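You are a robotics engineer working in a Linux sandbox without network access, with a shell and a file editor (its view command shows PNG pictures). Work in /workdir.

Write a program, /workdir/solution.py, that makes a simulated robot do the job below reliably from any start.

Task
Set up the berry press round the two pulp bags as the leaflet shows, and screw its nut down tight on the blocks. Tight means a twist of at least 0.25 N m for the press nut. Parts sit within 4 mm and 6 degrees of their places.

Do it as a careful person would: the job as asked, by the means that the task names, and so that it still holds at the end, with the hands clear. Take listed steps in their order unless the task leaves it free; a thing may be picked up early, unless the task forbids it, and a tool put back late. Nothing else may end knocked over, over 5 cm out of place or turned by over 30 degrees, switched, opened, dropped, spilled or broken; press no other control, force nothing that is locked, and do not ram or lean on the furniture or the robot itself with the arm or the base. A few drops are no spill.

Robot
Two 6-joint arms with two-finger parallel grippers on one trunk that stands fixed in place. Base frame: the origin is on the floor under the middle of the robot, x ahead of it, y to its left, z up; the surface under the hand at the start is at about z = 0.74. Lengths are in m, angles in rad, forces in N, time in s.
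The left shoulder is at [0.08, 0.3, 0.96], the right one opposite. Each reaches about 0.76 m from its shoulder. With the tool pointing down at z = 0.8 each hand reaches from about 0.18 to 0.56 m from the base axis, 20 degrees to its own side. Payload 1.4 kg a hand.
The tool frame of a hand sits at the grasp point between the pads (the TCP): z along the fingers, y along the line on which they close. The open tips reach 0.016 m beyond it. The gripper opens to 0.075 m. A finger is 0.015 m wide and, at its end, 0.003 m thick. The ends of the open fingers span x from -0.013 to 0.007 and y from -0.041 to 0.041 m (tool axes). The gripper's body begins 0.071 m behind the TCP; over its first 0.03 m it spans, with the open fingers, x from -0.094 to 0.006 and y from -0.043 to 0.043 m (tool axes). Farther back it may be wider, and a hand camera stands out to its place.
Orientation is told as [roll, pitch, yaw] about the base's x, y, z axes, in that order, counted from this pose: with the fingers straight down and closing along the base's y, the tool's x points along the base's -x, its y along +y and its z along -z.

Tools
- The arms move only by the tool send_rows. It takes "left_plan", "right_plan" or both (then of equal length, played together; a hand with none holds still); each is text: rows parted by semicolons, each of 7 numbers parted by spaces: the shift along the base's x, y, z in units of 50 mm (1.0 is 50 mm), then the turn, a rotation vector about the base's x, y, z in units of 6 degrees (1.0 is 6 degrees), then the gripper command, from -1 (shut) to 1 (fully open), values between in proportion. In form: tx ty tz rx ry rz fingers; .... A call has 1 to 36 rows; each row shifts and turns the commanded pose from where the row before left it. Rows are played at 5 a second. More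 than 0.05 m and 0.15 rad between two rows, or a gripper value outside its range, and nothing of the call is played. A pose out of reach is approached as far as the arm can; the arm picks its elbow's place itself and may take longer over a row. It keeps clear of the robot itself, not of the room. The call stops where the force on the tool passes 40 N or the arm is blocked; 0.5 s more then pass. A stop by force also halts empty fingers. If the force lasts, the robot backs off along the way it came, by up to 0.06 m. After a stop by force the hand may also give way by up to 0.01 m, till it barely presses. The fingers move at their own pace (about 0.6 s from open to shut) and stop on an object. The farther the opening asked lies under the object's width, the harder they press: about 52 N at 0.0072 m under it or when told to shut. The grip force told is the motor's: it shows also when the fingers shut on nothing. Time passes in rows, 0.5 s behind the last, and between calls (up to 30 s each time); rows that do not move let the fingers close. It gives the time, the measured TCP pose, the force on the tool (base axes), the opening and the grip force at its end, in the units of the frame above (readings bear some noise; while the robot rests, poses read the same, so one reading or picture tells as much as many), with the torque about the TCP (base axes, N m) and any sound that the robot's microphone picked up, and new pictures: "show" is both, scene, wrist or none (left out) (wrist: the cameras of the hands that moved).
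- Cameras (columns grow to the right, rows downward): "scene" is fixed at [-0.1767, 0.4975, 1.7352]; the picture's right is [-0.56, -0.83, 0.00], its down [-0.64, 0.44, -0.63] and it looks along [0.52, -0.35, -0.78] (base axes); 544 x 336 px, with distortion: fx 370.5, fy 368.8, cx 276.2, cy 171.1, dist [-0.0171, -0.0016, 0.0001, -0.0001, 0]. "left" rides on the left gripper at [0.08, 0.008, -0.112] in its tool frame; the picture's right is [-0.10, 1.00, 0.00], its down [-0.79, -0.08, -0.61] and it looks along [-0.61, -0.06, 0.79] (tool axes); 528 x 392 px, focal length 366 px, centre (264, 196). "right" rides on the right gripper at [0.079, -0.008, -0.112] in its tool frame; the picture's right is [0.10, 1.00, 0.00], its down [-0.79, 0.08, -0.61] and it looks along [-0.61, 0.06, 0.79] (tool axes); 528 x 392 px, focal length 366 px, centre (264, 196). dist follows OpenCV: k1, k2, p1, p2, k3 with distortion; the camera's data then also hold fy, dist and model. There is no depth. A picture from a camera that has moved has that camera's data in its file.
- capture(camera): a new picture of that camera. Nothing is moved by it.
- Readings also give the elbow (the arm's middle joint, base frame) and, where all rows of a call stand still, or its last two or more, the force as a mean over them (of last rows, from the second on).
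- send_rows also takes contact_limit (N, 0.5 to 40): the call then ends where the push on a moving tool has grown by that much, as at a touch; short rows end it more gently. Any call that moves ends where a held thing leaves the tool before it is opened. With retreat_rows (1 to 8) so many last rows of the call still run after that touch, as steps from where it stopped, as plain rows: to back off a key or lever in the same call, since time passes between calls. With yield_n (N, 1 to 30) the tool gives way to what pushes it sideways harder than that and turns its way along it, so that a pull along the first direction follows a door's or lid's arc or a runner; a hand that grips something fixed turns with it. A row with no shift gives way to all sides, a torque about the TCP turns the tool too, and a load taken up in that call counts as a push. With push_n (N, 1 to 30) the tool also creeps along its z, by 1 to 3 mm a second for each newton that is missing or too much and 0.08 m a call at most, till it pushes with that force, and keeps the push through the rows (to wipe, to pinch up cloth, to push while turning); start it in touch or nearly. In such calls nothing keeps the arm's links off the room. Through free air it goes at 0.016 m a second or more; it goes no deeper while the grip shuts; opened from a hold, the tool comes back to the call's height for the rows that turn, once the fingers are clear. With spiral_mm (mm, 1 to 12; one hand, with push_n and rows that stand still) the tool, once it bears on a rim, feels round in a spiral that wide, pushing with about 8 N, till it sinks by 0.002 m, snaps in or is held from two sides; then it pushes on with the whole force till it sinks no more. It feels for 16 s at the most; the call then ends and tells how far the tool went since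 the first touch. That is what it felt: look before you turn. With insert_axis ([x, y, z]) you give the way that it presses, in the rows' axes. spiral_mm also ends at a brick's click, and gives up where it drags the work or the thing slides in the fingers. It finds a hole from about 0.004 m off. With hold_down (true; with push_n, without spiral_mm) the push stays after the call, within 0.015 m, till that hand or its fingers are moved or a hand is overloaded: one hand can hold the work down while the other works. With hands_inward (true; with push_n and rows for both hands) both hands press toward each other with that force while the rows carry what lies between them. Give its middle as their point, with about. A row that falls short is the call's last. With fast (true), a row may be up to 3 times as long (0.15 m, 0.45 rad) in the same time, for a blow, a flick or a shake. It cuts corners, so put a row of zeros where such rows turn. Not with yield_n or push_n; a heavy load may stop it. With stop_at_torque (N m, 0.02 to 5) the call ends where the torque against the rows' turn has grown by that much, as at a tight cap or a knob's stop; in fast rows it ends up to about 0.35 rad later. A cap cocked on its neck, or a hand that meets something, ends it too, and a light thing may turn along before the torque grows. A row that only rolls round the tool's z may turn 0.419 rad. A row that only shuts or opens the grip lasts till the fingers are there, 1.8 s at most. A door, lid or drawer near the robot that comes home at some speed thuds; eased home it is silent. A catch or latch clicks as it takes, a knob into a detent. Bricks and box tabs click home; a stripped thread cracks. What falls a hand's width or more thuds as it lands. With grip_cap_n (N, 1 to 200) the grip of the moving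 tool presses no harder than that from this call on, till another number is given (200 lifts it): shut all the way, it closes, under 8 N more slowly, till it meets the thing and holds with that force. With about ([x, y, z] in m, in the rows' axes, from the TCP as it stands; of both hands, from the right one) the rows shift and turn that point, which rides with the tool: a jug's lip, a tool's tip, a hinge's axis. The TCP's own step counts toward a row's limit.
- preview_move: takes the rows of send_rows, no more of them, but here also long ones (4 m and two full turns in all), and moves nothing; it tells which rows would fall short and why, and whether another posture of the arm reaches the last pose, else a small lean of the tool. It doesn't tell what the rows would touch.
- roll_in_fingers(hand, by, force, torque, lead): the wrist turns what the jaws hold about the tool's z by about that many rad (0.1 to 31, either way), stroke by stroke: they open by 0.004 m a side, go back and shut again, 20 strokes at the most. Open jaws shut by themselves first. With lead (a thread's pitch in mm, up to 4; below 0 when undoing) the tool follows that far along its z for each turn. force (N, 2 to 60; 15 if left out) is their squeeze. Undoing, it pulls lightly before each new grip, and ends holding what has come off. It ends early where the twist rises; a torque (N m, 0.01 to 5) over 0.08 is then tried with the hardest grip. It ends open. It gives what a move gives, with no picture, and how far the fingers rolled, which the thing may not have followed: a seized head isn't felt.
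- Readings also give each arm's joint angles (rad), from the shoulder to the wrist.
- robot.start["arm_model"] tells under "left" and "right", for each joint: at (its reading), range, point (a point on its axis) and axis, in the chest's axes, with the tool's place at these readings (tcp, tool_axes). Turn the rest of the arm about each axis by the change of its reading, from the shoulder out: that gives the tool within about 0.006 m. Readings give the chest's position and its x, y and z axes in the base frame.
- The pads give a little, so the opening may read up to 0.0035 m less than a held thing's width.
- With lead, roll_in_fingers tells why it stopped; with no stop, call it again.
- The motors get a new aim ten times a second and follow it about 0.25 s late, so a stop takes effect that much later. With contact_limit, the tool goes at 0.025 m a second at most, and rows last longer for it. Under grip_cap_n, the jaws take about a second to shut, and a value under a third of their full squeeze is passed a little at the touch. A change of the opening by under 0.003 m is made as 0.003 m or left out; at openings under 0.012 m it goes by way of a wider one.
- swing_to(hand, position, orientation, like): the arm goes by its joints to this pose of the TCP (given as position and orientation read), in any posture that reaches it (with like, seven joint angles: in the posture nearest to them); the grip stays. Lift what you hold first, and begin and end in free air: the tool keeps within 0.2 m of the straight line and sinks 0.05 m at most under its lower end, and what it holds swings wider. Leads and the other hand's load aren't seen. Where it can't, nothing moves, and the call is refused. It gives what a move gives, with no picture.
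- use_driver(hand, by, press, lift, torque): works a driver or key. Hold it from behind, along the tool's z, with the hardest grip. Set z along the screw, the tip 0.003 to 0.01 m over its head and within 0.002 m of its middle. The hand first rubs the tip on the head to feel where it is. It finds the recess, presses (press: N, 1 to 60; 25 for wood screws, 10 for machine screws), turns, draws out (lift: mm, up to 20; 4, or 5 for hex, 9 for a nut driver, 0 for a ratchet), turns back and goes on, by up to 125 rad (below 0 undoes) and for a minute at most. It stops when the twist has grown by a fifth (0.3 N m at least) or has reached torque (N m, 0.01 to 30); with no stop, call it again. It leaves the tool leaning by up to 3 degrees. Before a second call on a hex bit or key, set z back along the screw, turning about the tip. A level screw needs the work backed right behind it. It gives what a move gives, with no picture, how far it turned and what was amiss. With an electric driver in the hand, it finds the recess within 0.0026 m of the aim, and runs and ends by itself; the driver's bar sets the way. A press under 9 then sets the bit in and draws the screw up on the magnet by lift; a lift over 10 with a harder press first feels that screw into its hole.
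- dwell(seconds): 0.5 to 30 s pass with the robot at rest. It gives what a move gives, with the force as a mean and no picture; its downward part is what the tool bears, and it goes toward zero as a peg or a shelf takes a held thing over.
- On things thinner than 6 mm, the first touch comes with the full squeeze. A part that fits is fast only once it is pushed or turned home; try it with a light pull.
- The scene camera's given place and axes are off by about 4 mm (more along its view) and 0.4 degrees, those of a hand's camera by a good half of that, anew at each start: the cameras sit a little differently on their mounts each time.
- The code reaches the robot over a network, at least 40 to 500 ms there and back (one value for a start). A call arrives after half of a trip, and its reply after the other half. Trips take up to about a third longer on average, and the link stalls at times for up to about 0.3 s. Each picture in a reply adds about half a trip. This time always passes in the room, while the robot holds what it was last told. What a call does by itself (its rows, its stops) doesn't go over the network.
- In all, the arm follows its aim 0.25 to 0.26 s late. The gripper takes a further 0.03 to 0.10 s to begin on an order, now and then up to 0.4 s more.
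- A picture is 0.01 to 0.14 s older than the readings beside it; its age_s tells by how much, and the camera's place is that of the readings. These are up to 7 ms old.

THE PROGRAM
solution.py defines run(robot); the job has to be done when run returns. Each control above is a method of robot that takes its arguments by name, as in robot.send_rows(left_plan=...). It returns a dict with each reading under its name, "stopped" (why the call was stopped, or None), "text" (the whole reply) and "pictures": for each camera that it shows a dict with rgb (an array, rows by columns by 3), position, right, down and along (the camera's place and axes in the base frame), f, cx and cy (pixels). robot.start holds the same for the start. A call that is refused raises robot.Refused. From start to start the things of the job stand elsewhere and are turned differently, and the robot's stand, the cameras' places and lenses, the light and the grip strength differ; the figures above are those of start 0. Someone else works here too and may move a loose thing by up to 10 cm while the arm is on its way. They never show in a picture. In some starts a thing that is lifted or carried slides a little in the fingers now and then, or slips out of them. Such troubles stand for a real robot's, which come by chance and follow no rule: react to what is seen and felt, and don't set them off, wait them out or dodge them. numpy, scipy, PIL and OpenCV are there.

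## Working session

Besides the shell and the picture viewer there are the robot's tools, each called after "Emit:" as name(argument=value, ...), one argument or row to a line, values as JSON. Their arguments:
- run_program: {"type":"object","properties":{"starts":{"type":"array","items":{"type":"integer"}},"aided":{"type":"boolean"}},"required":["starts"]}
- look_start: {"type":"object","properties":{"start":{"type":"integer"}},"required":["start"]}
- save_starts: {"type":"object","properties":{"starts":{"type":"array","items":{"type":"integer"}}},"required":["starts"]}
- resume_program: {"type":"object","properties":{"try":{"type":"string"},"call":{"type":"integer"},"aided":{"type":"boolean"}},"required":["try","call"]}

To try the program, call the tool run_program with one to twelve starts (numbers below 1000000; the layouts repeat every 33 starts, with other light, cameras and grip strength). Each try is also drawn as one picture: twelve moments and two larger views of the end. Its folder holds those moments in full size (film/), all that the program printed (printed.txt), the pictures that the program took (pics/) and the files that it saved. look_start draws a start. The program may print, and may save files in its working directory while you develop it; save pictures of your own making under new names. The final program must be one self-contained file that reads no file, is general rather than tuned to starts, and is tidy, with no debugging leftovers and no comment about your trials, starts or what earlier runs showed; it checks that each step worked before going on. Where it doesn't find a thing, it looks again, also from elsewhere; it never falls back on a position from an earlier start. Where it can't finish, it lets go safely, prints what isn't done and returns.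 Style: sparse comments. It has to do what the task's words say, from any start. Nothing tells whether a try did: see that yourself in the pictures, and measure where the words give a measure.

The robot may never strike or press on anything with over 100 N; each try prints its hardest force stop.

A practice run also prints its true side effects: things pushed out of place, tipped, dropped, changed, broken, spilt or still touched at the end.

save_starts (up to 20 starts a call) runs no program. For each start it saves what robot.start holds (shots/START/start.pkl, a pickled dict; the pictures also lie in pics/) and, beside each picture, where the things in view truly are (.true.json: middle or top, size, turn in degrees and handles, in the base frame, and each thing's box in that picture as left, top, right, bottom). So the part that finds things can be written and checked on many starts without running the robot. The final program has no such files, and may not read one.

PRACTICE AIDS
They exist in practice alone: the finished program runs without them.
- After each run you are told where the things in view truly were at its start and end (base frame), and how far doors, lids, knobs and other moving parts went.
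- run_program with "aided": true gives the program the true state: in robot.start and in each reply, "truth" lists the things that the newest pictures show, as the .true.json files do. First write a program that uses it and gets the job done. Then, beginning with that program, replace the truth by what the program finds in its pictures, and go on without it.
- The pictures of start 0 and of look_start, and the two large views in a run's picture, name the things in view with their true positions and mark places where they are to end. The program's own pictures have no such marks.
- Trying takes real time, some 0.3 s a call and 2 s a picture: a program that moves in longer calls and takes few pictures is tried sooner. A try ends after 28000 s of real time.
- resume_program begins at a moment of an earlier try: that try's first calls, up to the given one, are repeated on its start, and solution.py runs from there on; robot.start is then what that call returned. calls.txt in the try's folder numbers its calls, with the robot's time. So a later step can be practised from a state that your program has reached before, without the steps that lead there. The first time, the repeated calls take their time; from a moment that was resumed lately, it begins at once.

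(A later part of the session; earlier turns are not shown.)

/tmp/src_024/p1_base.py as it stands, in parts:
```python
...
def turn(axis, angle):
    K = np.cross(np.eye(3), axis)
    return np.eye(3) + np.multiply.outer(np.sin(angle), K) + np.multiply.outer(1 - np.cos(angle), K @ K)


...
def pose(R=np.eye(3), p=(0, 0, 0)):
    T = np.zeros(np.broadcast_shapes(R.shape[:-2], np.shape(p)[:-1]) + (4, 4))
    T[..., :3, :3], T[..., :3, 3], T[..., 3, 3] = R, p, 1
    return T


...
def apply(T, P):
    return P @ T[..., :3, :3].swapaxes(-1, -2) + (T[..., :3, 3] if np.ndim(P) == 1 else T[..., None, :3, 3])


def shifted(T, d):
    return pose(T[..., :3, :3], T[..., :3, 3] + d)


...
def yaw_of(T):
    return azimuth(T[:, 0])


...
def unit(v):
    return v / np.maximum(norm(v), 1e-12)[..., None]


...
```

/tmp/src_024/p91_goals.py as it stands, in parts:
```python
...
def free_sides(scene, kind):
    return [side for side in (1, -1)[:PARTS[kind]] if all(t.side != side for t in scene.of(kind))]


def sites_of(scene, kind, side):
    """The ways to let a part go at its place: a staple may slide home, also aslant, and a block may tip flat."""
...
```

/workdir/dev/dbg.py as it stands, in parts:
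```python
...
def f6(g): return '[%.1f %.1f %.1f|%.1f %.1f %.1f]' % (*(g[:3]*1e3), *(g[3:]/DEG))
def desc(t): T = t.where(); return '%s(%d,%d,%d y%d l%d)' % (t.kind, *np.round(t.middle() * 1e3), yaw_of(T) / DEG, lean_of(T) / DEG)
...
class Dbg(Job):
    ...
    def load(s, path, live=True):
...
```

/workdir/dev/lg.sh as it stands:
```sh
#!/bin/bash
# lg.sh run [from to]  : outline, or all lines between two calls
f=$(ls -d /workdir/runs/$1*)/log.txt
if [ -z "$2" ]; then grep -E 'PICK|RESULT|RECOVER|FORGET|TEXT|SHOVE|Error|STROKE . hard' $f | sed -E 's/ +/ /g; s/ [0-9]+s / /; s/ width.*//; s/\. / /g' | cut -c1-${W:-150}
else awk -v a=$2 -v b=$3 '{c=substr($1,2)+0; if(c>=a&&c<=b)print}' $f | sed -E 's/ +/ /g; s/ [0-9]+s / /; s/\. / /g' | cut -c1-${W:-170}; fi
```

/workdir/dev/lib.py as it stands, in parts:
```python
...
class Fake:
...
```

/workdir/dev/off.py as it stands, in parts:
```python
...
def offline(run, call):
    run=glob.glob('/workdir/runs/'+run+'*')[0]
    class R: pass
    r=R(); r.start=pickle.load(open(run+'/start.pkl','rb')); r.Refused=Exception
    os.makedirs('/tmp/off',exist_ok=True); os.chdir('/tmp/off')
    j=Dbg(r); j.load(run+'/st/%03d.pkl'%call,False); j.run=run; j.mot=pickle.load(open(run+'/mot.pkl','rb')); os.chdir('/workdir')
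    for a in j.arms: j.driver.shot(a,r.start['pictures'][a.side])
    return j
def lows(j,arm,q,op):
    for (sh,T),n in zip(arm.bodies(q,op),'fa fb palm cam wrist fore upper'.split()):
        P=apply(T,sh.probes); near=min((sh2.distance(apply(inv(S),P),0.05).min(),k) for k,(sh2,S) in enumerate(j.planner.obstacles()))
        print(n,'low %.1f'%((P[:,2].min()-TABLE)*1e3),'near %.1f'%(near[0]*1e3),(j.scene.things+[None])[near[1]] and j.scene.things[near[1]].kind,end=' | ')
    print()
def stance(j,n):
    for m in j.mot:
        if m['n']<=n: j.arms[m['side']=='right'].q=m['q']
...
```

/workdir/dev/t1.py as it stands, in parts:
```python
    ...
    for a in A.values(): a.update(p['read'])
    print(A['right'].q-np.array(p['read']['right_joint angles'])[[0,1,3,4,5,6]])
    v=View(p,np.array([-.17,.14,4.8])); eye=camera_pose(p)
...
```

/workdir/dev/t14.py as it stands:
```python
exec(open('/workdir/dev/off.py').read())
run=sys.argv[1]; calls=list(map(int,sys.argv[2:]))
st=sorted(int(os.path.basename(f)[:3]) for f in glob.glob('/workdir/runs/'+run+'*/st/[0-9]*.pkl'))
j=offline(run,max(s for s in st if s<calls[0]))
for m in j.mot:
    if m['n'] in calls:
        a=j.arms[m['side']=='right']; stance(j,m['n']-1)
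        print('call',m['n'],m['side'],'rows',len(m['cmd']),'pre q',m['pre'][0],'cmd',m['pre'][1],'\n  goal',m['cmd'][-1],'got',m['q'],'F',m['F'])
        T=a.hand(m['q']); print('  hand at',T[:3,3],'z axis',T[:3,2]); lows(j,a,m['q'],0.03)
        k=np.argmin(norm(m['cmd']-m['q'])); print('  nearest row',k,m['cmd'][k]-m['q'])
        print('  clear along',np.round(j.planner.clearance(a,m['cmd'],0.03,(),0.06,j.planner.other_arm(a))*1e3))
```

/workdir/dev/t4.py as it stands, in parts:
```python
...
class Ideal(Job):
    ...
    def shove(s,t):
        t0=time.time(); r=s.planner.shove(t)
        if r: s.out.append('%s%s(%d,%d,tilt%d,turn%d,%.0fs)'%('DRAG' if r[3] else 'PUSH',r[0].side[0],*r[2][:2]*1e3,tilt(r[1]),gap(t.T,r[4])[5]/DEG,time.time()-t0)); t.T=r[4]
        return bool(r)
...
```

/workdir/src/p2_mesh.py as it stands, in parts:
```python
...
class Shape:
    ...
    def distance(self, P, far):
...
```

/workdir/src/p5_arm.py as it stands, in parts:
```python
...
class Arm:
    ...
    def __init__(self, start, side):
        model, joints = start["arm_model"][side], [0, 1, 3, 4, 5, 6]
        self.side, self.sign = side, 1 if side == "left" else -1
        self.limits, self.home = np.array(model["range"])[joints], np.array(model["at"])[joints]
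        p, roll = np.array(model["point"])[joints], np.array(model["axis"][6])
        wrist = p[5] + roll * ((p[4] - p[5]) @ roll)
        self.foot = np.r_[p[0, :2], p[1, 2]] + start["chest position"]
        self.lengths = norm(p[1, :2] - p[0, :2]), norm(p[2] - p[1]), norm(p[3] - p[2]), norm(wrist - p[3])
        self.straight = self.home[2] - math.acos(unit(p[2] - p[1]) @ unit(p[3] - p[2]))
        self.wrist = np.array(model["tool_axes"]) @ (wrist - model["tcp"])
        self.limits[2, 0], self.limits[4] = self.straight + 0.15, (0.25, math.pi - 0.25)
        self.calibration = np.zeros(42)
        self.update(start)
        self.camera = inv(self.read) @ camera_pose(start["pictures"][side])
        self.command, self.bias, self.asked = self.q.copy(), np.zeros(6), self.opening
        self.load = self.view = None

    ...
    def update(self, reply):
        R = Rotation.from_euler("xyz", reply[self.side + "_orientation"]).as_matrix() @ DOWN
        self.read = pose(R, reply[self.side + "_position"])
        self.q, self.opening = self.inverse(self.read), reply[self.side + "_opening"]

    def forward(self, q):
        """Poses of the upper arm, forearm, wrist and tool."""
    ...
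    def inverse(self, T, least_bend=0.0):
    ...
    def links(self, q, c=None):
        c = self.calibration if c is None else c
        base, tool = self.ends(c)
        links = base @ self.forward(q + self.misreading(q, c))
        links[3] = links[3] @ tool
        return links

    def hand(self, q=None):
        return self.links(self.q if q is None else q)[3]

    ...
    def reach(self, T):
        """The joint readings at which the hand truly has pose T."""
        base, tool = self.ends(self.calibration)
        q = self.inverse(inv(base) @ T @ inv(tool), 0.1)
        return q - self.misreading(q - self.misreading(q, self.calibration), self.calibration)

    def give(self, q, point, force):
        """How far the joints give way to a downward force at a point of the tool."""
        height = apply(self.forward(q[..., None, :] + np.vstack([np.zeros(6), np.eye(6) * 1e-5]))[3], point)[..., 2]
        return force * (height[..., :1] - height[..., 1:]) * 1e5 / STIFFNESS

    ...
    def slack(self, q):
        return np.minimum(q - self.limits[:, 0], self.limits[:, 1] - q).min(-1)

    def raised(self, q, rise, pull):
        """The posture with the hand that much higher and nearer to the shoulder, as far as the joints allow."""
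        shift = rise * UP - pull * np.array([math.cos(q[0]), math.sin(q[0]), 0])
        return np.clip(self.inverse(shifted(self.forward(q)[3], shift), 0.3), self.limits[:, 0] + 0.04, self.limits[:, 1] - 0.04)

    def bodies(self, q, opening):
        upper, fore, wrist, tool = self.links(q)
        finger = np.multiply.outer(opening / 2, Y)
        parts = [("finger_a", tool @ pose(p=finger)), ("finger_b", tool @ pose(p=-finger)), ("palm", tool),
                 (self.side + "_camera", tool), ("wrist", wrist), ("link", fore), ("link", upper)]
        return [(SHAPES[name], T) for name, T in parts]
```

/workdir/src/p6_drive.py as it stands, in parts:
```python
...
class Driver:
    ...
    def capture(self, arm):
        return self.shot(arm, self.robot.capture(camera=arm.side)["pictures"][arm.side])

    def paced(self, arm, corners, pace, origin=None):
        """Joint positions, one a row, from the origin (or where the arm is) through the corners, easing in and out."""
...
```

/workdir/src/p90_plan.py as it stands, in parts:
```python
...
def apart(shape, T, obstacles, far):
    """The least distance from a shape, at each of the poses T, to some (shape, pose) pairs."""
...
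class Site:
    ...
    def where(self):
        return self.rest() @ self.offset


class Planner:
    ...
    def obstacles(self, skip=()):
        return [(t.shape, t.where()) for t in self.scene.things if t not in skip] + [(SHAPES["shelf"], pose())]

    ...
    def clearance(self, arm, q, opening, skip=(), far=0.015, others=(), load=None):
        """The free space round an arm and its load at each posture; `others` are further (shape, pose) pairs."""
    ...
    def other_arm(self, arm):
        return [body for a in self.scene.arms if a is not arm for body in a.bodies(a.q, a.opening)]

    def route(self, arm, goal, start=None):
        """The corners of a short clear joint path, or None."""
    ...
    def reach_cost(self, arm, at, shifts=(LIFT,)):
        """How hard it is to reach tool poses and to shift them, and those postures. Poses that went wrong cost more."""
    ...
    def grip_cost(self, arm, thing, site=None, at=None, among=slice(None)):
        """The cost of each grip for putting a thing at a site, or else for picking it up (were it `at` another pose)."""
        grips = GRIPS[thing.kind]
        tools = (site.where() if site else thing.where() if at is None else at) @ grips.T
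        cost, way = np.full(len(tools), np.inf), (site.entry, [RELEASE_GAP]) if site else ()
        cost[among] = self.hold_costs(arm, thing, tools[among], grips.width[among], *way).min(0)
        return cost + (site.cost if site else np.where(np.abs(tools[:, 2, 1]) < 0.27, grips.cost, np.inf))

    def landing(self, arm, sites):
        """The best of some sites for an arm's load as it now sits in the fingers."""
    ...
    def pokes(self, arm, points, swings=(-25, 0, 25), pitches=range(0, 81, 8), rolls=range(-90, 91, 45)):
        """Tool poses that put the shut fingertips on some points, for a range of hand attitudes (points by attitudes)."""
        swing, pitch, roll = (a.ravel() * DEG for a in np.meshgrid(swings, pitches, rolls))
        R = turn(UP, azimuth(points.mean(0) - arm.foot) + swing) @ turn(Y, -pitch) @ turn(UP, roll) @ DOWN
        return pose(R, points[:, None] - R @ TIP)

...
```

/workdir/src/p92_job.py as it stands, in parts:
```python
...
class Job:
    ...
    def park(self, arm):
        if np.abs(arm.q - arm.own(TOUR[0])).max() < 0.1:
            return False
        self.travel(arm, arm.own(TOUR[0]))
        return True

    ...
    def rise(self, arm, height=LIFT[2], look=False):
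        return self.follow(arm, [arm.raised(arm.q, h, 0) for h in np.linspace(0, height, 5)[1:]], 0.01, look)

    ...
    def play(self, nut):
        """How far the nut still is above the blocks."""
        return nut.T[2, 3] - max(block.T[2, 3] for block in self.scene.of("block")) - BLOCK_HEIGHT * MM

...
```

```bash
cd /workdir; export OMP_NUM_THREADS=1 OPENBLAS_NUM_THREADS=1; cat dev/t4.py; cat > /tmp/a.py <<'E'
exec(open('/workdir/dev/off.py').read())
for call in (6,46,85):
    j=offline('026_start110',call); p=j.planner
    t=max(j.scene.of('block'),key=lambda t:t.T[0,3]); t0=time.time()
    plan=p.shove(t)
    print(call,desc(t),plan and (plan[0].side,plan[1][:3,3],plan[2],plan[3],plan[4][:3,3],yaw_of(plan[4])/DEG, min(p.grip_cost(a,t,at=plan[4]).min() for a in j.arms)),time.time()-t0)
E
python3 /tmp/a.py
```

```text
exec(open('/workdir/dev/dbg.py').read())
L=pickle.load(open('/workdir/dev/layouts.pkl','rb'))
KNOWN={0:(.49,.03),4:(.49,-.07),2:(.59,-.02),32:(.54,.13),7:(.44,-.07),11:(.54,.03),12:(.49,-.12),20:(.49,.03),26:(.54,-.07),31:(.54,-.07)}
class Ideal(Job):
    def __init__(s,n,dx):
        class R: start=pickle.load(open(f'/workdir/shots/{n}/start.pkl','rb'))
        super().__init__(R); sc=s.scene; s.out=[]
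        for a in s.arms: a.q=a.own(TOUR[0]); a.opening=a.asked=0.0; a.calibration[0]=-dx
        px,py=np.round((L[n]['press']-(0.49,0.03))/0.05)*0.05+(0.49,0.03)
        pr=sc.add('press',flat(px,py,TABLE),STANDING); sc.table=np.array([(0.2,-0.65),(0.95,0.62)])
        for t in L[n]['things']:
            k=KIND[t['name']]; sc.add(k,flat(*t['centre'][:2],t['foot_top_z'][0],t['yaw']*DEG)@pose(p=-SHAPES[k].centre*(1,1,0)),STANDING)
        C=np.array([(px+a,py+b) for a in(-.05,0,.05) for b in(-.05,0,.05)]); C=C[np.argsort(norm(C-L[n]['press']))]
        d=apart(pr.shape,flat(*C.T,TABLE),[(t.shape,t.T) for t in sc.things[1:]],0.01)
        pr.T=flat(*KNOWN.get(n,C[np.argmax(d>0.006)]),TABLE)
    def pick(s,arm,t,G,w):
        g=int(np.abs(GRIPS[t.kind].T-G).sum((1,2)).argmin()); s.cur=t,g; s.cost=s.planner.grip_cost(arm,t,among=[g])[g]
    def put(s,arm,sites):
        (t,g),site=s.cur,sites[0]; c=s.planner.grip_cost(arm,t,site,among=[g])[g]
        s.out.append('%s%s%s%d(%.0f,%.0f)'%(t.kind[:3],('+%.1f'%site.cost if site.cost else '') if site.side else '~',arm.side[0].upper(),tilt(GRIPS[t.kind].T[g]),s.cost,c)); t.T=site.rest()
    def forget(s,t): pass
    def survey(s): pass
    def shove(s,t):
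        t0=time.time(); r=s.planner.shove(t)
        if r: s.out.append('%s%s(%d,%d,tilt%d,turn%d,%.0fs)'%('DRAG' if r[3] else 'PUSH',r[0].side[0],*r[2][:2]*1e3,tilt(r[1]),gap(t.T,r[4])[5]/DEG,time.time()-t0)); t.T=r[4]
        return bool(r)
    def set_upright(s,t):
        t0=time.time(); r=s.planner.righting(t)
        if r:
            a,G,w,T=r; ups,h,o=tipping(t.kind); k=ups.query(T[2,:3])[1]; R0=min(rests_of(t.kind),key=lambda R:abs(upset(t.kind,R[2,:3])-o[k]))
            s.out.append('RIGHT%s(w%d,tilt%d->%d,close%.1f,lean%d->%d,fall%d,%.0fs)'%(a.side[0],w*1e3,tilt(t.T@G),tilt(T@G),(T@G)[2,1],upset(t.kind,T[2,:3])/DEG,o[k]/DEG,(apply(T,t.shape.verts)[:,2].min()-TABLE)*1e3,time.time()-t0))
            t.T=flat(*apply(T,t.shape.centre)[:2],TABLE,yaw_of(T))@R0
        return bool(r)
def solve(n,dx):
    j=Ideal(n,dx); t0=time.time()
    for kind in os.environ.get("KINDS"," ".join(PLACES)).split():
        for _ in range(9):
            if not free_sides(j.scene,kind): break
            loose=[t for t in j.scene.of(kind) if not t.side]
            if not loose: j.out.append(kind+'?'); break
            try: j.install(kind)
            except Setback as e:
                j.out.append('%s-FAIL%s'%(kind.upper(),[int(np.isfinite(j.planner.grip_cost(a,t)).sum()) for t in loose for a in j.arms]))
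                sd=free_sides(j.scene,kind)[0]; loose[0].T=place_of(j.scene,kind,sd); loose[0].side=sd
        else: j.out.append('LOOP')
    print(n,j.scene.things[0].T[:2,3],' '.join(j.out),'%.0fs'%(time.time()-t0),flush=True); return j
if __name__=='__main__':
    for n in sys.argv[2:]: solve(int(n),float(sys.argv[1])*MM)
6 block(753,-75,753 y-60 l0) ('right', array([ 0.77 , -0.145,  0.769]), array([-0.015,  0.053,  0.   ]), np.False_, array([ 0.738, -0.039,  0.74 ]), -51.599788570442485, np.float64(inf)) 5.5730674266815186
46 block(754,-75,753 y-60 l0) None 4.4640679359436035
85 block(754,-75,753 y-60 l0) None 4.690209627151489
```

```bash
cd /workdir; export OMP_NUM_THREADS=1 OPENBLAS_NUM_THREADS=1; cat > /tmp/a.py <<'E'
exec(open('/workdir/dev/off.py').read())
j=offline('026_start110',6); p=j.planner
t=max(j.scene.of('block'),key=lambda t:t.T[0,3]); arm=j.arms[1]
print([desc(x) for x in j.scene.things])
point=np.array([.760,-.068,.765]); shift=0.08*unit(np.array([-1,-1,0.]))
sw,pi_,ro=(a.ravel() for a in np.meshgrid((-25,0,25),range(8,89,8),range(-90,91,45)))
tools=p.pokes(arm,np.linspace(point,point+shift,6),pitches=range(8,89,8))
cost,q=p.reach_cost(arm,tools); c=cost.max(0)
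for k in np.flatnonzero(np.isfinite(c)):
    if pi_[k]>72: continue
    print(sw[k],pi_[k],ro[k],q[0,0,k][1:4],end=' '); 
    pressed=q[0,0,k]+arm.give(q[0,0,k],TIP,0.4*DRAG_FORCE)
    print(' '.join('%s%d/%d'%(n,(apply(T,sh.probes)[:,2].min()-TABLE)*1e3,apart(sh,T[None],p.obstacles([t]),0.06)[0]*1e3) for (sh,T),n in zip(arm.bodies(pressed,0.0),'fa fb palm cam wrist fore'.split())))
E
python3 /tmp/a.py
```

```text
['press(543,33,836 y0 l0)', 'leaflet(804,290,873 y-88 l0)', 'bag(562,-146,771 y56 l0)', 'bag(614,217,771 y88 l0)', 'holder(343,-101,754 y-80 l0)', 'board(428,222,758 y58 l0)', 'board(343,415,758 y168 l0)', 'block(753,-75,753 y-60 l0)', 'block(433,-251,753 y-85 l0)', 'nut(358,48,758 y49 l0)', 'staple(337,-68,766 y-81 l0)', 'staple(349,-133,766 y-80 l0)', 'half(579,-377,788 y-53 l0)', 'half(517,421,788 y3 l0)']
-25 56 -90 [1.489 0.625 0.135] fa0/43 fb-2/46 palm17/27 cam61/10 wrist105/43 fore129/60
0 56 -90 [1.544 0.525 0.123] fa0/60 fb-2/60 palm18/30 cam65/14 wrist102/40 fore125/60
25 56 90 [1.477 0.649 0.113] fa-2/15 fb-1/15 palm17/12 cam62/60 wrist105/43 fore129/60
-25 64 -90 [ 1.452  0.834 -0.182] fa-2/43 fb-4/47 palm2/16 cam44/0 wrist77/14 fore101/41
-25 64 -45 [1.529 0.535 0.053] fa-3/48 fb-3/48 palm15/36 cam-2/0 wrist108/47 fore129/60
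0 64 -90 [ 1.482  0.785 -0.215] fa-2/60 fb-4/60 palm3/5 cam49/2 wrist74/12 fore97/43
0 64 -45 [ 1.508  0.596 -0.041] fa-3/60 fb-3/58 palm14/39 cam1/2 wrist105/43 fore126/60
0 64 45 [1.537 0.531 0.   ] fa-3/38 fb-3/28 palm15/14 cam0/1 wrist106/47 fore127/60
0 64 90 [ 1.505  0.729 -0.173] fa-3/6 fb-1/6 palm4/0 cam50/43 wrist75/14 fore98/43
25 64 45 [1.508 0.58  0.021] fa-3/46 fb-3/33 palm15/27 cam-2/56 wrist108/46 fore129/60
25 64 90 [ 1.442  0.855 -0.2  ] fa-4/15 fb-3/16 palm2/4 cam45/50 wrist77/15 fore101/44
-25 72 -90 [ 1.487  0.909 -0.444] fa-8/46 fb-6/49 palm-12/0 cam26/0 wrist47/0 fore70/12
-25 72 -45 [ 1.476  0.78  -0.289] fa-5/45 fb-5/44 palm1/17 cam-26/0 wrist80/18 fore101/42
0 72 -90 [ 1.51   0.871 -0.469] fa-7/60 fb-5/60 palm-10/0 cam31/0 wrist45/0 fore67/22
0 72 -45 [ 1.461  0.827 -0.365] fa-5/58 fb-5/54 palm0/13 cam-22/23 wrist78/16 fore98/42
0 72 0 [ 1.449  0.791 -0.311] fa-6/56 fb-6/46 palm28/30 cam-42/20 wrist92/30 fore112/49
0 72 45 [ 1.474  0.793 -0.339] fa-5/29 fb-5/19 palm1/4 cam-21/9 wrist79/17 fore99/40
0 72 90 [ 1.527  0.827 -0.434] fa-5/8 fb-7/8 palm-10/0 cam33/35 wrist46/0 fore68/14
25 72 45 [ 1.462  0.811 -0.311] fa-5/39 fb-5/26 palm1/14 cam-25/46 wrist80/18 fore101/45
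25 72 90 [ 1.476  0.931 -0.459] fa-6/17 fb-9/17 palm-12/0 cam27/41 wrist47/0 fore71/20
```

```bash
cd /workdir; export OMP_NUM_THREADS=1 OPENBLAS_NUM_THREADS=1; dev/lg.sh 026_start121 79 101 | grep -v -E 'trial|see' | cut -c1-120; python3 dev/t14.py 026_start121 86 87 88; dev/lg.sh 026_start109 24 48 | grep -v -E 'trial|see' | cut -c1-120 | tail -12
```

```text
c79 FOUND [ 0.22 -0.625 0.94 0.595] press(483,-12,836 y1 l0) leaflet(762,203,873 y-78 l0) holder(280,-222,755 y-92 l1) b
c79 PICK bag(587,-248,772 y32 l1) right grip [35 26 59.] tilt 49 width 49.9
c80 move l 1 [-1.0 -0.2 -0.4|-0.1 0.3 0.1] F [-2 -1 -3.] op 0.0
c81 move r 1 [1.8 0.4 -0.3|0.3 -0.1 0.2] F [3 1 1.] op 70.4
c82 move r 4 [0.5 -0.2 -0.3|0.2 0.0 0.2] F [2 1 1.] op 70.4
c83 move r 4 [0.2 1.6 1.1|0.1 0.2 0.2] F [-1 -1 2.] op 70.4
c84 move r 4 [-0.5 0.1 -0.7|-0.0 -0.0 -0.1] F [ 4 3 -1.] op 70.4
c86 move r 4 [-0.9 0.5 -1.7|-0.1 0.4 0.0] F [ 1 -1 -7.] op 50.4
c86 PUT bag 1 [ 0.487 -0.012 0.785] cost 0.0
c86 RECOVER the right arm has no clear way
c87 move r 4 [-0.5 -0.9 -2.3|-0.0 0.2 -0.1] F [ 0 1 -6.] op 50.1
c87 PUT bag None [ 0.485 -0.229 0.74 ] cost 0.0
c87 RECOVER the right arm has no clear way
c88 move r 4 [-0.9 -0.3 -2.9|-0.0 0.1 0.0] F [ 0 -0 -6.] op 50.1
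c88 PUT bag None [ 0.523 -0.249 0.74 ] cost 0.0
c89 move r 3 [0.7 0.2 0.3|0.1 0.6 -0.0] F [-0 0 0.] op 50.1
c90 move l 3 [-2.4 -1.2 -0.6|-0.2 0.5 0.3] F [-4 5 0.] op 0.0
c92 move r 4 [-0.3 0.9 -0.9|-0.3 0.6 -0.0] F [ 4 0 -5.] op 50.1
c94 move r 4 [-0.3 0.2 -1.0|-0.1 0.3 0.1] F [ 3 1 -3.] op 50.1
c95 move r 4 [0.5 -0.1 1.1|0.0 0.1 0.2] F [-1 0 1.] op 50.1
c96 let go [0.0 0.0 1.9|0.2 0.3 0.0]
c97 move r 1 [-1.0 -1.1 -1.1|-0.0 0.1 -0.1] F [ 1 -0 -0.] op 50.1
c99 move r 4 [2.1 -0.4 0.5|0.2 -0.7 0.1] F [ 0 -0 -4.] op 59.1
c100 RESULT bag [0.1 -0.1 0.3|0.2 1.3 -0.1] stop
c101 move r 4 [0.9 0.6 0.7|0.0 -0.3 -0.1] F [-0 -0 -3.] op 59.1
c101 SURVEY
call 86 right rows 10 pre q [0.288 0.961 1.247 0.684 2.35  1.198] cmd [0.29  0.956 1.248 0.682 2.363 1.196] 
  goal [0.289 0.887 1.187 0.808 2.376 1.203] got [0.289 0.903 1.185 0.811 2.35  1.199] F [0.57, -0.22, -6.4]
  hand at [ 0.571 -0.227  0.84 ] z axis [ 0.396 -0.626 -0.672]
fa low 83.6 near 20.6 bag | fb low 83.8 near 9.2 half | palm low 142.9 near 50.0 press | cam low 104.3 near 15.2 bag | wrist low 220.1 near 50.0 press | fore low 283.4 near 50.0 press | upper low 164.0 near 14.3 None | 
  nearest row 6 [-0.    -0.017  0.002 -0.003  0.026  0.004]
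  clear along [ 0.  0.  1.  2.  8. 13. 15. 15. 15. 15.]
call 87 right rows 10 pre q [0.289 0.903 1.185 0.811 2.35  1.199] cmd [0.289 0.887 1.187 0.808 2.376 1.203] 
  goal [0.289 0.852 1.088 0.948 2.368 1.199] got [0.288 0.864 1.096 0.944 2.349 1.199] F [0.27, 0.34, -5.91]
  hand at [ 0.57  -0.227  0.88 ] z axis [ 0.393 -0.627 -0.673]
fa low 123.3 near 49.0 half | fb low 123.6 near 37.5 half | palm low 182.7 near 50.0 press | cam low 144.3 near 45.0 bag | wrist low 260.0 near 50.0 press | fore low 322.3 near 50.0 press | upper low 164.0 near 14.6 None | 
  nearest row 5 [ 0.002 -0.009 -0.001 -0.006  0.019 -0.   ]
  clear along [16. 19. 24. 30. 37. 42. 44. 44. 44. 44.]
call 88 right rows 10 pre q [0.288 0.864 1.096 0.944 2.349 1.199] cmd [0.289 0.852 1.088 0.948 2.368 1.199] 
  goal [0.288 0.839 0.952 1.1   2.367 1.199] got [0.288 0.843 0.976 1.084 2.35  1.199] F [1.17, 0.39, -6.23]
  hand at [ 0.569 -0.228  0.919] z axis [ 0.393 -0.627 -0.673]
fa low 162.5 near 50.0 press | fb low 162.8 near 50.0 press | palm low 221.9 near 50.0 press | cam low 183.4 near 50.0 press | wrist low 299.1 near 50.0 press | fore low 352.0 near 50.0 press | upper low 164.0 near 15.2 None | 
  nearest row 5 [-0.    -0.004 -0.014  0.005  0.018  0.001]
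  clear along [44. 50. 58. 60. 60. 60. 60. 60. 60. 60.]
c40 SHOVE bag(618,-160,771 y179 l0)
c41 move l 1 [1.3 0.5 0.4|0.2 -0.5 0.3] F [-1 -1 -3.] op 58.4
c42 move r 1 [0.3 -0.4 1.5|0.3 0.1 0.3] F [-11 -5 0.] op 0.0
c43 move r 4 [2.3 0.3 1.1|0.2 -0.2 -0.3] F [-11 -4 -0.] op 0.0
c44 move r 4 [-1.7 0.3 -2.0|0.1 0.2 -0.0] F [ 2 -0 2.] op 0.0
c45 move r 1 [-0.5 -0.2 0.1|0.0 0.1 -0.1] F [-11 -5 1.] op 0.0
c46 move r 9 [-2.6 4.9 -2.2|1.1 0.4 0.6] F [11 6 -1.] op 0.0
c47 move r 4 [-1.7 0.3 -3.1|-0.3 0.1 0.1] F [ 9 2 -2.] op 0.0
c48 move r 4 [-1.1 -0.2 -1.6|-0.1 0.3 0.1] F [-5 -1 -2.] op 0.0
c48 SHOVED True bag(613,-192,771 y164 l0)
c48 FORGET bag(613,-192,771 y164 l0)
c48 SURVEY
```

```bash
cd /workdir; export OMP_NUM_THREADS=1 OPENBLAS_NUM_THREADS=1; cat > /tmp/a.py <<'E'
exec(open('/workdir/dev/off.py').read())
j=offline('026_start121',79); p=j.planner; arm=j.arms[1]
t=[t for t in j.scene.of('bag') if not t.side][0]
stance(j,85); t.T=inv(arm.hand())@t.T; t.holder=arm; arm.load=t; arm.opening=0.05; j.arms[0].opening=0
stance(j,86)
sites=sites_of(j.scene,'bag',free_sides(j.scene,'bag')[0]); site=p.landing(arm,sites); print(site)
site=sites[0]
goal=arm.reach(shifted(site.where(),site.entry[0])@inv(t.T)); print(arm.q,goal,arm.slack(goal))
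lows(j,arm,arm.q,0.05); lows(j,arm,goal,0.05)
free = lambda q: p.clearance(arm, q, 0.05, (), 0.025, p.other_arm(arm), arm.load)
print(free(np.array([arm.q,goal])))
for h in (0.02,0.04,0.06,0.08,0.1,0.15): print(h,free(arm.raised(arm.q,h,0)[None]),free(arm.raised(goal,h,0)[None]), arm.hand(arm.raised(goal,h,0))[:3,3])
a,b=arm.raised(arm.q,0.12,0),arm.raised(goal,0.03,0)
print(np.round(free(np.linspace(a,b,30))*1e3)); print(np.round(free(np.linspace(arm.q,a,30))*1e3))
print(p.route(arm,goal))
E
python3 /tmp/a.py
```

```text
<__main__.Site object at 0x7f08ac6a9550>
[0.289 0.903 1.185 0.811 2.35  1.199] [0.798 0.617 1.548 0.334 2.131 0.608] 0.7604566460530684
fa low 83.5 near 1.4 bag | fb low 83.9 near 0.5 bag | palm low 142.9 near 49.6 bag | cam low 104.3 near 15.2 bag | wrist low 220.1 near 50.0 press | fore low 283.4 near 50.0 press | upper low 164.0 near 14.3 None | 
fa low 131.9 near 50.0 press | fb low 132.0 near 15.3 press | palm low 189.7 near 50.0 press | cam low 148.6 near 50.0 press | wrist low 282.1 near 50.0 press | fore low 317.0 near 50.0 press | upper low 165.7 near 16.0 None | 
[0.001 0.015]
0.02 [0.001] [0.015] [0.461 0.034 0.908]
0.04 [0.001] [0.015] [0.46  0.034 0.928]
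0.06 [0.007] [0.015] [0.46  0.034 0.948]
0.08 [0.025] [0.015] [0.46  0.034 0.968]
0.1 [0.025] [0.021] [0.46  0.034 0.988]
0.15 [0.025] [0.025] [0.459 0.034 1.038]
[25. 25. 25. 25. 25. 25. 25. 25. 25. 25. 25. 25. 25. 25. 25. 25. 25. 25. 21. 15.  6.  1.  1.  0.  1.  1.  0.  1.  6. 15.]
[ 1.  0.  0.  0.  0.  1.  1.  0.  0.  1.  1.  1.  4.  5.  7. 10. 14. 18. 22. 25. 25. 25. 25. 25. 25. 25. 25. 25. 25. 25.]
None
```

```bash
cd /workdir; export OMP_NUM_THREADS=1 OPENBLAS_NUM_THREADS=1; cat > /tmp/a.py <<'E'
exec(open('/workdir/dev/off.py').read())
j=offline('026_start109',69); p=j.planner; arm=j.arms[1]
m=[m for m in j.mot if m['n']==71][0]; F,M=np.array(m['F']),np.array(m['M']); T=arm.hand(m['q'])
print(F,M,'line of action through',T[:3,3]+np.cross(F,M)/(F@F),'tcp',T[:3,3],'cam',arm.eye(m['q'])[:3,3], 'links',arm.links(m['q'])[:,:3,3])
print(np.round(m['cmd'][-9:],3)); print(arm.forward(m['cmd'][-9:])[3][:,:3,3])
for q in (m['cmd'][-1],): lows(j,arm,q,0.072)
E
python3 /tmp/a.py; sed -n '69,73p' runs/026_start109/calls.txt; ls runs/026_start109/film; python3 - <<'E'
import json,glob
for f in glob.glob('/workdir/runs/026_start109/*.json'): print(f)
E
```

```text
[-5.22  2.8  38.63] [ 0.01  0.11 -0.03] line of action through [ 0.634 -0.2    0.861] tcp [ 0.636 -0.2    0.862] cam [ 0.594 -0.331  0.875] links [[ 0.086 -0.298  0.96 ]
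 [ 0.335 -0.293  1.05 ]
 [ 0.612 -0.288  1.003]
 [ 0.636 -0.2    0.862]]
[[ 0.103  1.078  0.66   1.055  0.917 -0.66 ]
 [ 0.085  1.136  0.603  1.043  0.872 -0.763]
 [ 0.068  1.194  0.546  1.032  0.828 -0.863]
 [ 0.05   1.251  0.49   1.02   0.784 -0.964]
 [ 0.038  1.29   0.453  1.012  0.755 -1.031]
 [ 0.032  1.309  0.434  1.008  0.74  -1.064]
 [ 0.032  1.309  0.434  1.008  0.74  -1.064]
 [ 0.032  1.309  0.434  1.008  0.74  -1.064]
 [ 0.032  1.309  0.434  1.008  0.74  -1.064]]
[[ 0.597 -0.164  0.883]
 [ 0.61  -0.169  0.871]
 [ 0.623 -0.174  0.86 ]
 [ 0.634 -0.179  0.85 ]
 [ 0.642 -0.183  0.843]
 [ 0.645 -0.184  0.839]
 [ 0.645 -0.184  0.839]
 [ 0.645 -0.184  0.839]
 [ 0.645 -0.184  0.839]]
fa low 76.5 near 22.2 bag | fb low 75.0 near 21.9 bag | palm low 132.0 near 41.4 half | cam low 91.0 near 21.1 half | wrist low 209.6 near 50.0 press | fore low 245.5 near 50.0 press | upper low 170.7 near 21.3 None | 
69 276.0 s send_rows
70 288.2 s send_rows
71 295.3 s send_rows
72 300.4 s send_rows
73 301.9 s send_rows
00_0s.png
01_71s.png
02_121s.png
03_186s.png
04_276s.png
05_401s.png
06_505s.png
07_696s.png
08_959s.png
09_1195s.png
10_1403s.png
11_1636s.png
```

```bash
cd /workdir; cat > solution.py <<'E'
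exec(open('/workdir/dev/dbg.py').read())
import re
def run(robot):
    now=robot.start; print(now['text'][:300])
    robot.start=pickle.load(open('/workdir/runs/026_start109/start.pkl','rb'))
    j=Dbg(robot); j.load('/workdir/runs/026_start109/st/069.pkl',False); arm=j.arms[1]
    r=robot.dwell(seconds=1.0); print('dwell',r['right_position'],r.get('right_mean force'),r['right_joint angles'])
    for c in ('scene','right'): cv2.imwrite('x_%s.png'%c,robot.capture(camera=c)['pictures'][c]['rgb'][...,::-1])
    for a in j.arms: a.update(r); a.command=a.q.copy(); j.driver.capture(a)
    j.rise(arm); j.park(arm); print('parked',f6(gap(arm.forward(arm.command)[3],arm.read)))
    rng=np.random.default_rng(0); shelf=[(SHAPES['shelf'],pose())]; out=[]
    row=lambda A,B:' '.join('%.4f'%v for v in [*(gap(A,B)/np.repeat([0.05,6*DEG],3)),-1])
    while len(out)<60:
        R=turn(UP,rng.uniform(-1.5,1.5))@turn(Y,-rng.uniform(-0.3,1.2))@turn(UP,rng.uniform(-2,2))@DOWN
        T=pose(R,(rng.uniform(0.18,0.36),rng.uniform(-0.5,0.25),rng.uniform(0.77,0.9)))
        q=arm.inverse(np.array([T,shifted(T,0.07*X)]),0.0)
        if arm.slack(q).min()<0.15: continue
        B=arm.bodies(q,np.zeros(2)); d=np.array([apart(sh,S,shelf,0.08) for sh,S in B[:6]])
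        if d[:,0].min()>0.03 or d[:,0].min()<0.004 or d[:,1].min()<0.05: continue
        t=robot.preview_move(right_plan=row(arm.forward(arm.command)[3],shifted(T,0.07*X+0.1*UP))+';'+row(shifted(T,0.1*UP),T)+';'+row(shifted(T,0.07*X),T))['text']
        out.append((T,d[:,0],t))
    pickle.dump(out,open('prev.pkl','wb')); print(out[0][2][:300])
E
```

```text
(no output)
```

Emit:
resume_program(
  try="026_start109",
  call=71,
)

```text
start 109: the program ran to its end; ended at 322 s after 67 calls; force stops 1, the hardest at 45 N; side effects: none; picture: runs/027_start109/film.png
truly, at the start (base frame, m): pulp bag middle [0.623, -0.148, 0.771], turned 180.0 degrees; basket half middle [0.536, -0.282, 0.787], turned -94.0 degrees; brass staple middle [0.315, -0.168, 0.766], turned -108.0 degrees; half-round board middle [0.336, 0.164, 0.758], turned 103.0 degrees; press block middle [0.34, -0.266, 0.753], turned 57.0 degrees; pulp bag middle [0.525, 0.113, 0.771], turned 71.0 degrees; basket half middle [0.498, 0.345, 0.787], turned -46.0 degrees; brass staple middle [0.335, -0.106, 0.766], turned -108.0 degrees; half-round board middle [0.325, 0.31, 0.758], turned -175.0 degrees; press block middle [0.403, -0.406, 0.753], turned 162.0 degrees; press nut middle [0.312, 0.043, 0.758], turned -95.0 degrees; staple holder middle [0.325, -0.137, 0.754], turned -108.0 degrees; leaflet middle [0.741, 0.237, 0.873], turned -82.0 degrees
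truly, at the end (base frame, m): pulp bag middle [0.649, -0.19, 0.771], turned 164.0 degrees; basket half middle [0.537, -0.285, 0.787], turned -93.0 degrees; brass staple middle [0.315, -0.168, 0.766], turned -108.0 degrees; half-round board middle [0.336, 0.164, 0.758], turned 103.0 degrees; press block middle [0.34, -0.266, 0.753], turned 57.0 degrees; pulp bag middle [0.491, 0.015, 0.816], turned 87.0 degrees; basket half middle [0.498, 0.345, 0.787], turned -46.0 degrees; brass staple middle [0.335, -0.106, 0.766], turned -108.0 degrees; half-round board middle [0.325, 0.31, 0.758], turned -175.0 degrees; press block middle [0.403, -0.406, 0.753], turned 162.0 degrees; press nut middle [0.312, 0.043, 0.758], turned -95.0 degrees; staple holder middle [0.325, -0.137, 0.754], turned -108.0 degrees
clock: 295.3
left_position: [0.3044, 0.344, 1.0234]
left_orientation: [-0.059, -0.226, -0.419]
left_contact_force: [-0.6, -0.5, -0.4]
left_mean force: [-2.07, -0.59, -2.13]
left_wrist_torque: [0.0, -0.02, 0.0]
left_opening: 0.0
left_grip_force: 15.2
left_joint angles: [-0.197, -0.08, 0.0, 1.71, 1.35
dwell [0.6468, -0.1854, 0.8768] [6.94, -0.15, 0.48] [0.037, 1.182, 0.0, 0.548, 0.946, 0.777, -0.967]
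parked [3.2 0.7 1.6|0.3 -0.8 1.1]
every row is in reach
```

```bash
cd /workdir; export OMP_NUM_THREADS=1 OPENBLAS_NUM_THREADS=1; cat > /tmp/a.py <<'E'
import pickle,re,numpy as np
np.set_printoptions(precision=3,suppress=True,linewidth=200)
o=pickle.load(open('/workdir/runs/027_start109/prev.pkl','rb'))
names='fa fb palm cam wrist fore'.split()
for T,d,t in sorted(o,key=lambda x:(x[1].argmin(),x[1].min())):
    s=re.findall(r"row (\d): ([^;]*); short by ([0-9.]+)",t)
    print(names[d.argmin()],'%d'%(d.min()*1e3),'z%.2f'%T[2,3],[(a,b[-4:],c) for a,b,c in s] if s else ('ok' if 'every row' in t else t[:80]),end=' | ')
E
python3 /tmp/a.py
```

```text
fa 6 z0.88 ok | fa 6 z0.85 ok | fa 14 z0.88 ok | fa 15 z0.85 ok | fa 20 z0.85 ok | fa 21 z0.89 ok | fa 21 z0.85 ok | fa 21 z0.88 ok | fa 22 z0.84 ok | fa 23 z0.89 ok | fa 23 z0.89 ok | fb 14 z0.82 ok | fb 19 z0.89 [('3', 'body', '0.016')] | fb 19 z0.83 ok | fb 20 z0.83 ok | fb 20 z0.88 ok | fb 21 z0.84 ok | fb 21 z0.90 ok | fb 23 z0.84 ok | fb 24 z0.90 ok | palm 6 z0.81 ok | palm 7 z0.82 ok | palm 10 z0.77 ok | palm 11 z0.80 [('1', 'der)', '0.009')] | palm 14 z0.80 ok | palm 15 z0.88 ok | palm 15 z0.80 ok | palm 17 z0.79 ok | palm 20 z0.83 ok | palm 20 z0.86 ok | palm 22 z0.79 ok | palm 22 z0.84 ok | palm 23 z0.79 ok | palm 24 z0.86 ok | palm 25 z0.82 ok | palm 26 z0.88 ok | palm 28 z0.87 ok | palm 28 z0.81 ok | cam 8 z0.81 ok | cam 8 z0.83 ok | cam 9 z0.84 ok | cam 9 z0.77 ok | cam 11 z0.85 ok | cam 11 z0.82 [('1', 'ture', '0.023')] | cam 14 z0.82 ok | cam 16 z0.81 ok | cam 16 z0.79 ok | cam 19 z0.88 ok | cam 19 z0.87 ok | cam 19 z0.83 ok | cam 21 z0.81 ok | cam 22 z0.84 ok | cam 22 z0.82 ok | cam 23 z0.84 ok | cam 23 z0.79 ok | cam 25 z0.80 [('1', 'der)', '0.004')] | cam 28 z0.86 ok | cam 28 z0.83 ok | cam 28 z0.82 ok | cam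 28 z0.80 ok | 
```

```bash
cd /workdir; cat > solution.py <<'E'
exec(open('/workdir/dev/dbg.py').read())
def run(robot):
    j=Job(robot); rng=np.random.default_rng(0); out=[]
    j.driver.play({a:j.driver.paced(a,[a.own(TOUR[0])],0.035) for a in j.arms})
    for n in range(700):
        arm=j.arms[n%2]; goal=arm.own(rng.uniform((-1.55,0.0,0.7,-1.0,0.35,-2.0),(0.9,1.5,2.5,1.45,2.8,2.0)))
        if n%4<2: goal[0]=-arm.sign*rng.uniform(1.1,1.6)
        q=np.linspace(arm.command,goal,37); T=arm.forward(q)[3]
        if T[:,2,3].min()<0.76 or T[-1,2,3]>1.1 or T[-1,0,3]<0.22: continue
        rows=gap(T[:-1],T[1:])/np.repeat([0.05,6*DEG],3)
        t=robot.preview_move(**{arm.side+'_plan':';'.join(' '.join('%.4f'%v for v in [*r,1]) for r in rows)})['text']
        out.append((arm.side,q,t))
    pickle.dump((out,[a.q for a in j.arms]),open('prev.pkl','wb')); print(len(out))
E
```

```text
(no output)
```

Emit:
run_program(
  starts=[0],
)

```text
start 0: the program ran to its end; ended at 27 s after 179 calls; force stops 0; side effects: none; picture: runs/028_start0/film.png
truly, at the start (base frame, m): pulp bag middle [0.599, -0.063, 0.771], turned -63.0 degrees; basket half middle [0.405, -0.395, 0.787], turned -22.0 degrees; brass staple middle [0.378, -0.218, 0.766], turned -86.0 degrees; half-round board middle [0.283, 0.182, 0.758], turned -121.0 degrees; press block middle [0.277, -0.225, 0.753], turned -76.0 degrees; pulp bag middle [0.565, 0.147, 0.771], turned 44.0 degrees; basket half middle [0.453, 0.357, 0.787], turned 7.0 degrees; brass staple middle [0.374, -0.152, 0.766], turned -86.0 degrees; half-round board middle [0.31, 0.388, 0.758], turned -17.0 degrees; press block middle [0.475, -0.201, 0.753], turned 152.0 degrees; press nut middle [0.332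, 0.041, 0.758], turned -142.0 degrees; staple holder middle [0.376, -0.185, 0.754], turned -86.0 degrees; leaflet middle [0.769, 0.327, 0.873], turned -87.0 degrees
truly, at the end (base frame, m): pulp bag middle [0.599, -0.063, 0.771], turned -63.0 degrees; basket half middle [0.405, -0.395, 0.787], turned -22.0 degrees; brass staple middle [0.378, -0.218, 0.766], turned -86.0 degrees; half-round board middle [0.283, 0.182, 0.758], turned -121.0 degrees; press block middle [0.277, -0.225, 0.753], turned -76.0 degrees; pulp bag middle [0.565, 0.147, 0.771], turned 44.0 degrees; basket half middle [0.453, 0.357, 0.787], turned 7.0 degrees; brass staple middle [0.374, -0.152, 0.766], turned -86.0 degrees; half-round board middle [0.31, 0.388, 0.758], turned -17.0 degrees; press block middle [0.475, -0.201, 0.753], turned 152.0 degrees; press nut middle [0.332, 0.041, 0.758], turned -142.0 degrees; staple holder middle [0.376, -0.185, 0.754], turned -86.0 degrees
178
```

```bash
cd /workdir; export OMP_NUM_THREADS=1 OPENBLAS_NUM_THREADS=1; cat > /tmp/a.py <<'E'
exec(open('/workdir/dev/dbg.py').read())
import re,collections
out,qs=pickle.load(open('/workdir/runs/028_start0/prev.pkl','rb'))
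j=Job(Fake(pickle.load(open('/workdir/shots/0/start.pkl','rb'))))
for a,q in zip(j.arms,qs): a.q=q
why=collections.Counter(); res=[]
for side,q,t in out:
    arm=j.arms[side=='right']; m=re.search(r"row (\d+): ([^;]*); short by ([0-9.]+)",t)
    why[m and m[2]]+=1
    k=int(m[1]) if m else 36
    B=arm.bodies(q,np.full(37,0.075)); sh=np.array([apart(s,S,[(SHAPES['shelf'],pose())],0.08) for s,S in B[:6]]).min(0)
    oth=np.array([apart(s,S,j.planner.other_arm(arm),0.08) for s,S in B[:7]]).min(0)
    own=np.array([apart(s,S,B[5:],0.08) for s,S in (B[0],B[1],B[3])]).min(0)
    res.append((side,k if m else None,m and m[2],q,sh,oth,own))
    if m and min(sh[k],oth[k],own[k])>0.015: print(side[0],m[2][-22:],m[3],arm.own(q[k]) if side=='left' else np.multiply(q[k],(-1,1,1,1,-1,-1))+(0,0,0,0,math.pi,0),'shelf %d other %d own %d'%(sh[k]*1e3,oth[k]*1e3,own[k]*1e3))
print(why); pickle.dump(res,open('/tmp/res.pkl','wb'))
ok=np.vstack([q[:k or 37]*(1 if s=='left' else -1) for s,k,_,q,*_ in res]); print('least q1 ok',np.sort(ok[:,0])[:10])
E
python3 /tmp/a.py
```

```text
Counter({None: 154, "the arm would meet the robot's body": 22, 'the arm would meet the other arm': 2})
least q1 ok [-1.484 -1.441 -1.437 -1.415 -1.407 -1.407 -1.395 -1.39  -1.375 -1.37 ]
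```

```bash
cd /workdir; export OMP_NUM_THREADS=1 OPENBLAS_NUM_THREADS=1; cat > /tmp/a.py <<'E'
exec(open('/workdir/dev/dbg.py').read())
res=pickle.load(open('/tmp/res.pkl','rb'))
j=Job(Fake(pickle.load(open('/workdir/shots/0/start.pkl','rb'))))
def closest(arm,q):
    best=(1,)
    for (s,S),n in zip(arm.bodies(q,0.075)[:6],'fa fb palm cam wrist fore'.split()):
        P=apply(S,s.probes); d=SHAPES['shelf'].distance(P,0.08); best=min(best,(d.min(),n,tuple(np.round(P[d.argmin()]*1e3))))
    return '%s %d %s'%(best[1],best[0]*1e3,np.array(best[2]))
for side,k,why,q,sh,oth,own in res:
    if k and 'body' in why: print(closest(j.arms[side=='right'],q[k-1]),'->%d own %d'%(sh[k]*1e3,own[k]*1e3),end=' | ')
print()
for run,n in (('026_start108',156),('026_start109',307)):
    m=[m for m in pickle.load(open('/workdir/runs/'+run+'/mot.pkl','rb')) if m['n']==n][0]
    a=j.arms[1]; print(closest(a,m['q']),closest(a,m['cmd'][-1]), [apart(s,S[None],a.bodies(m['q'],0.03)[5:],0.08)[0] for s,S in a.bodies(m['q'],0.03)[:4]])
E
python3 /tmp/a.py
```

```text
palm 0 [160. -94. 859.] ->1 own 41 | fa 17 [177. 129. 860.] ->2 own 75 | palm 1 [160. -20. 854.] ->1 own 67 | cam 10 [169. 166. 868.] ->0 own 80 | fb 0 [118.   1. 890.] ->0 own 80 | palm 2 [144.  48. 892.] ->0 own 73 | cam 1 [ 74. 215. 891.] ->1 own 25 | wrist 0 [ 102. -109.  890.] ->1 own 80 | cam 4 [163. -20. 833.] ->1 own 80 | cam 1 [160.  33. 872.] ->1 own 80 | palm 1 [162. -43. 882.] ->0 own 80 | palm 5 [165.  68. 889.] ->0 own 62 | palm 0 [160.   4. 851.] ->0 own 28 | cam 17 [177. 286. 868.] ->1 own 80 | cam 1 [160.   2. 886.] ->0 own 80 | palm 0 [147.  35. 890.] ->1 own 56 | wrist 7 [167.  71. 891.] ->1 own 41 | cam 1 [ 132. -183.  890.] ->1 own 80 | cam 9 [ 169. -173.  881.] ->1 own 80 | wrist 0 [ 114. -227.  890.] ->0 own 33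 | fb 0 [154. 133. 891.] ->1 own 71 | cam 4 [164. -49. 832.] ->11 own 80 | 
cam 1 [161. 210. 835.] cam 1 [150. 213. 830.] [np.float64(0.08), np.float64(0.08), np.float64(0.024327617721760182), np.float64(0.08)]
cam 1 [159. 145. 841.] cam 3 [155. 151. 827.] [np.float64(0.08), np.float64(0.08), np.float64(0.03401244928477817), np.float64(0.08)]
```

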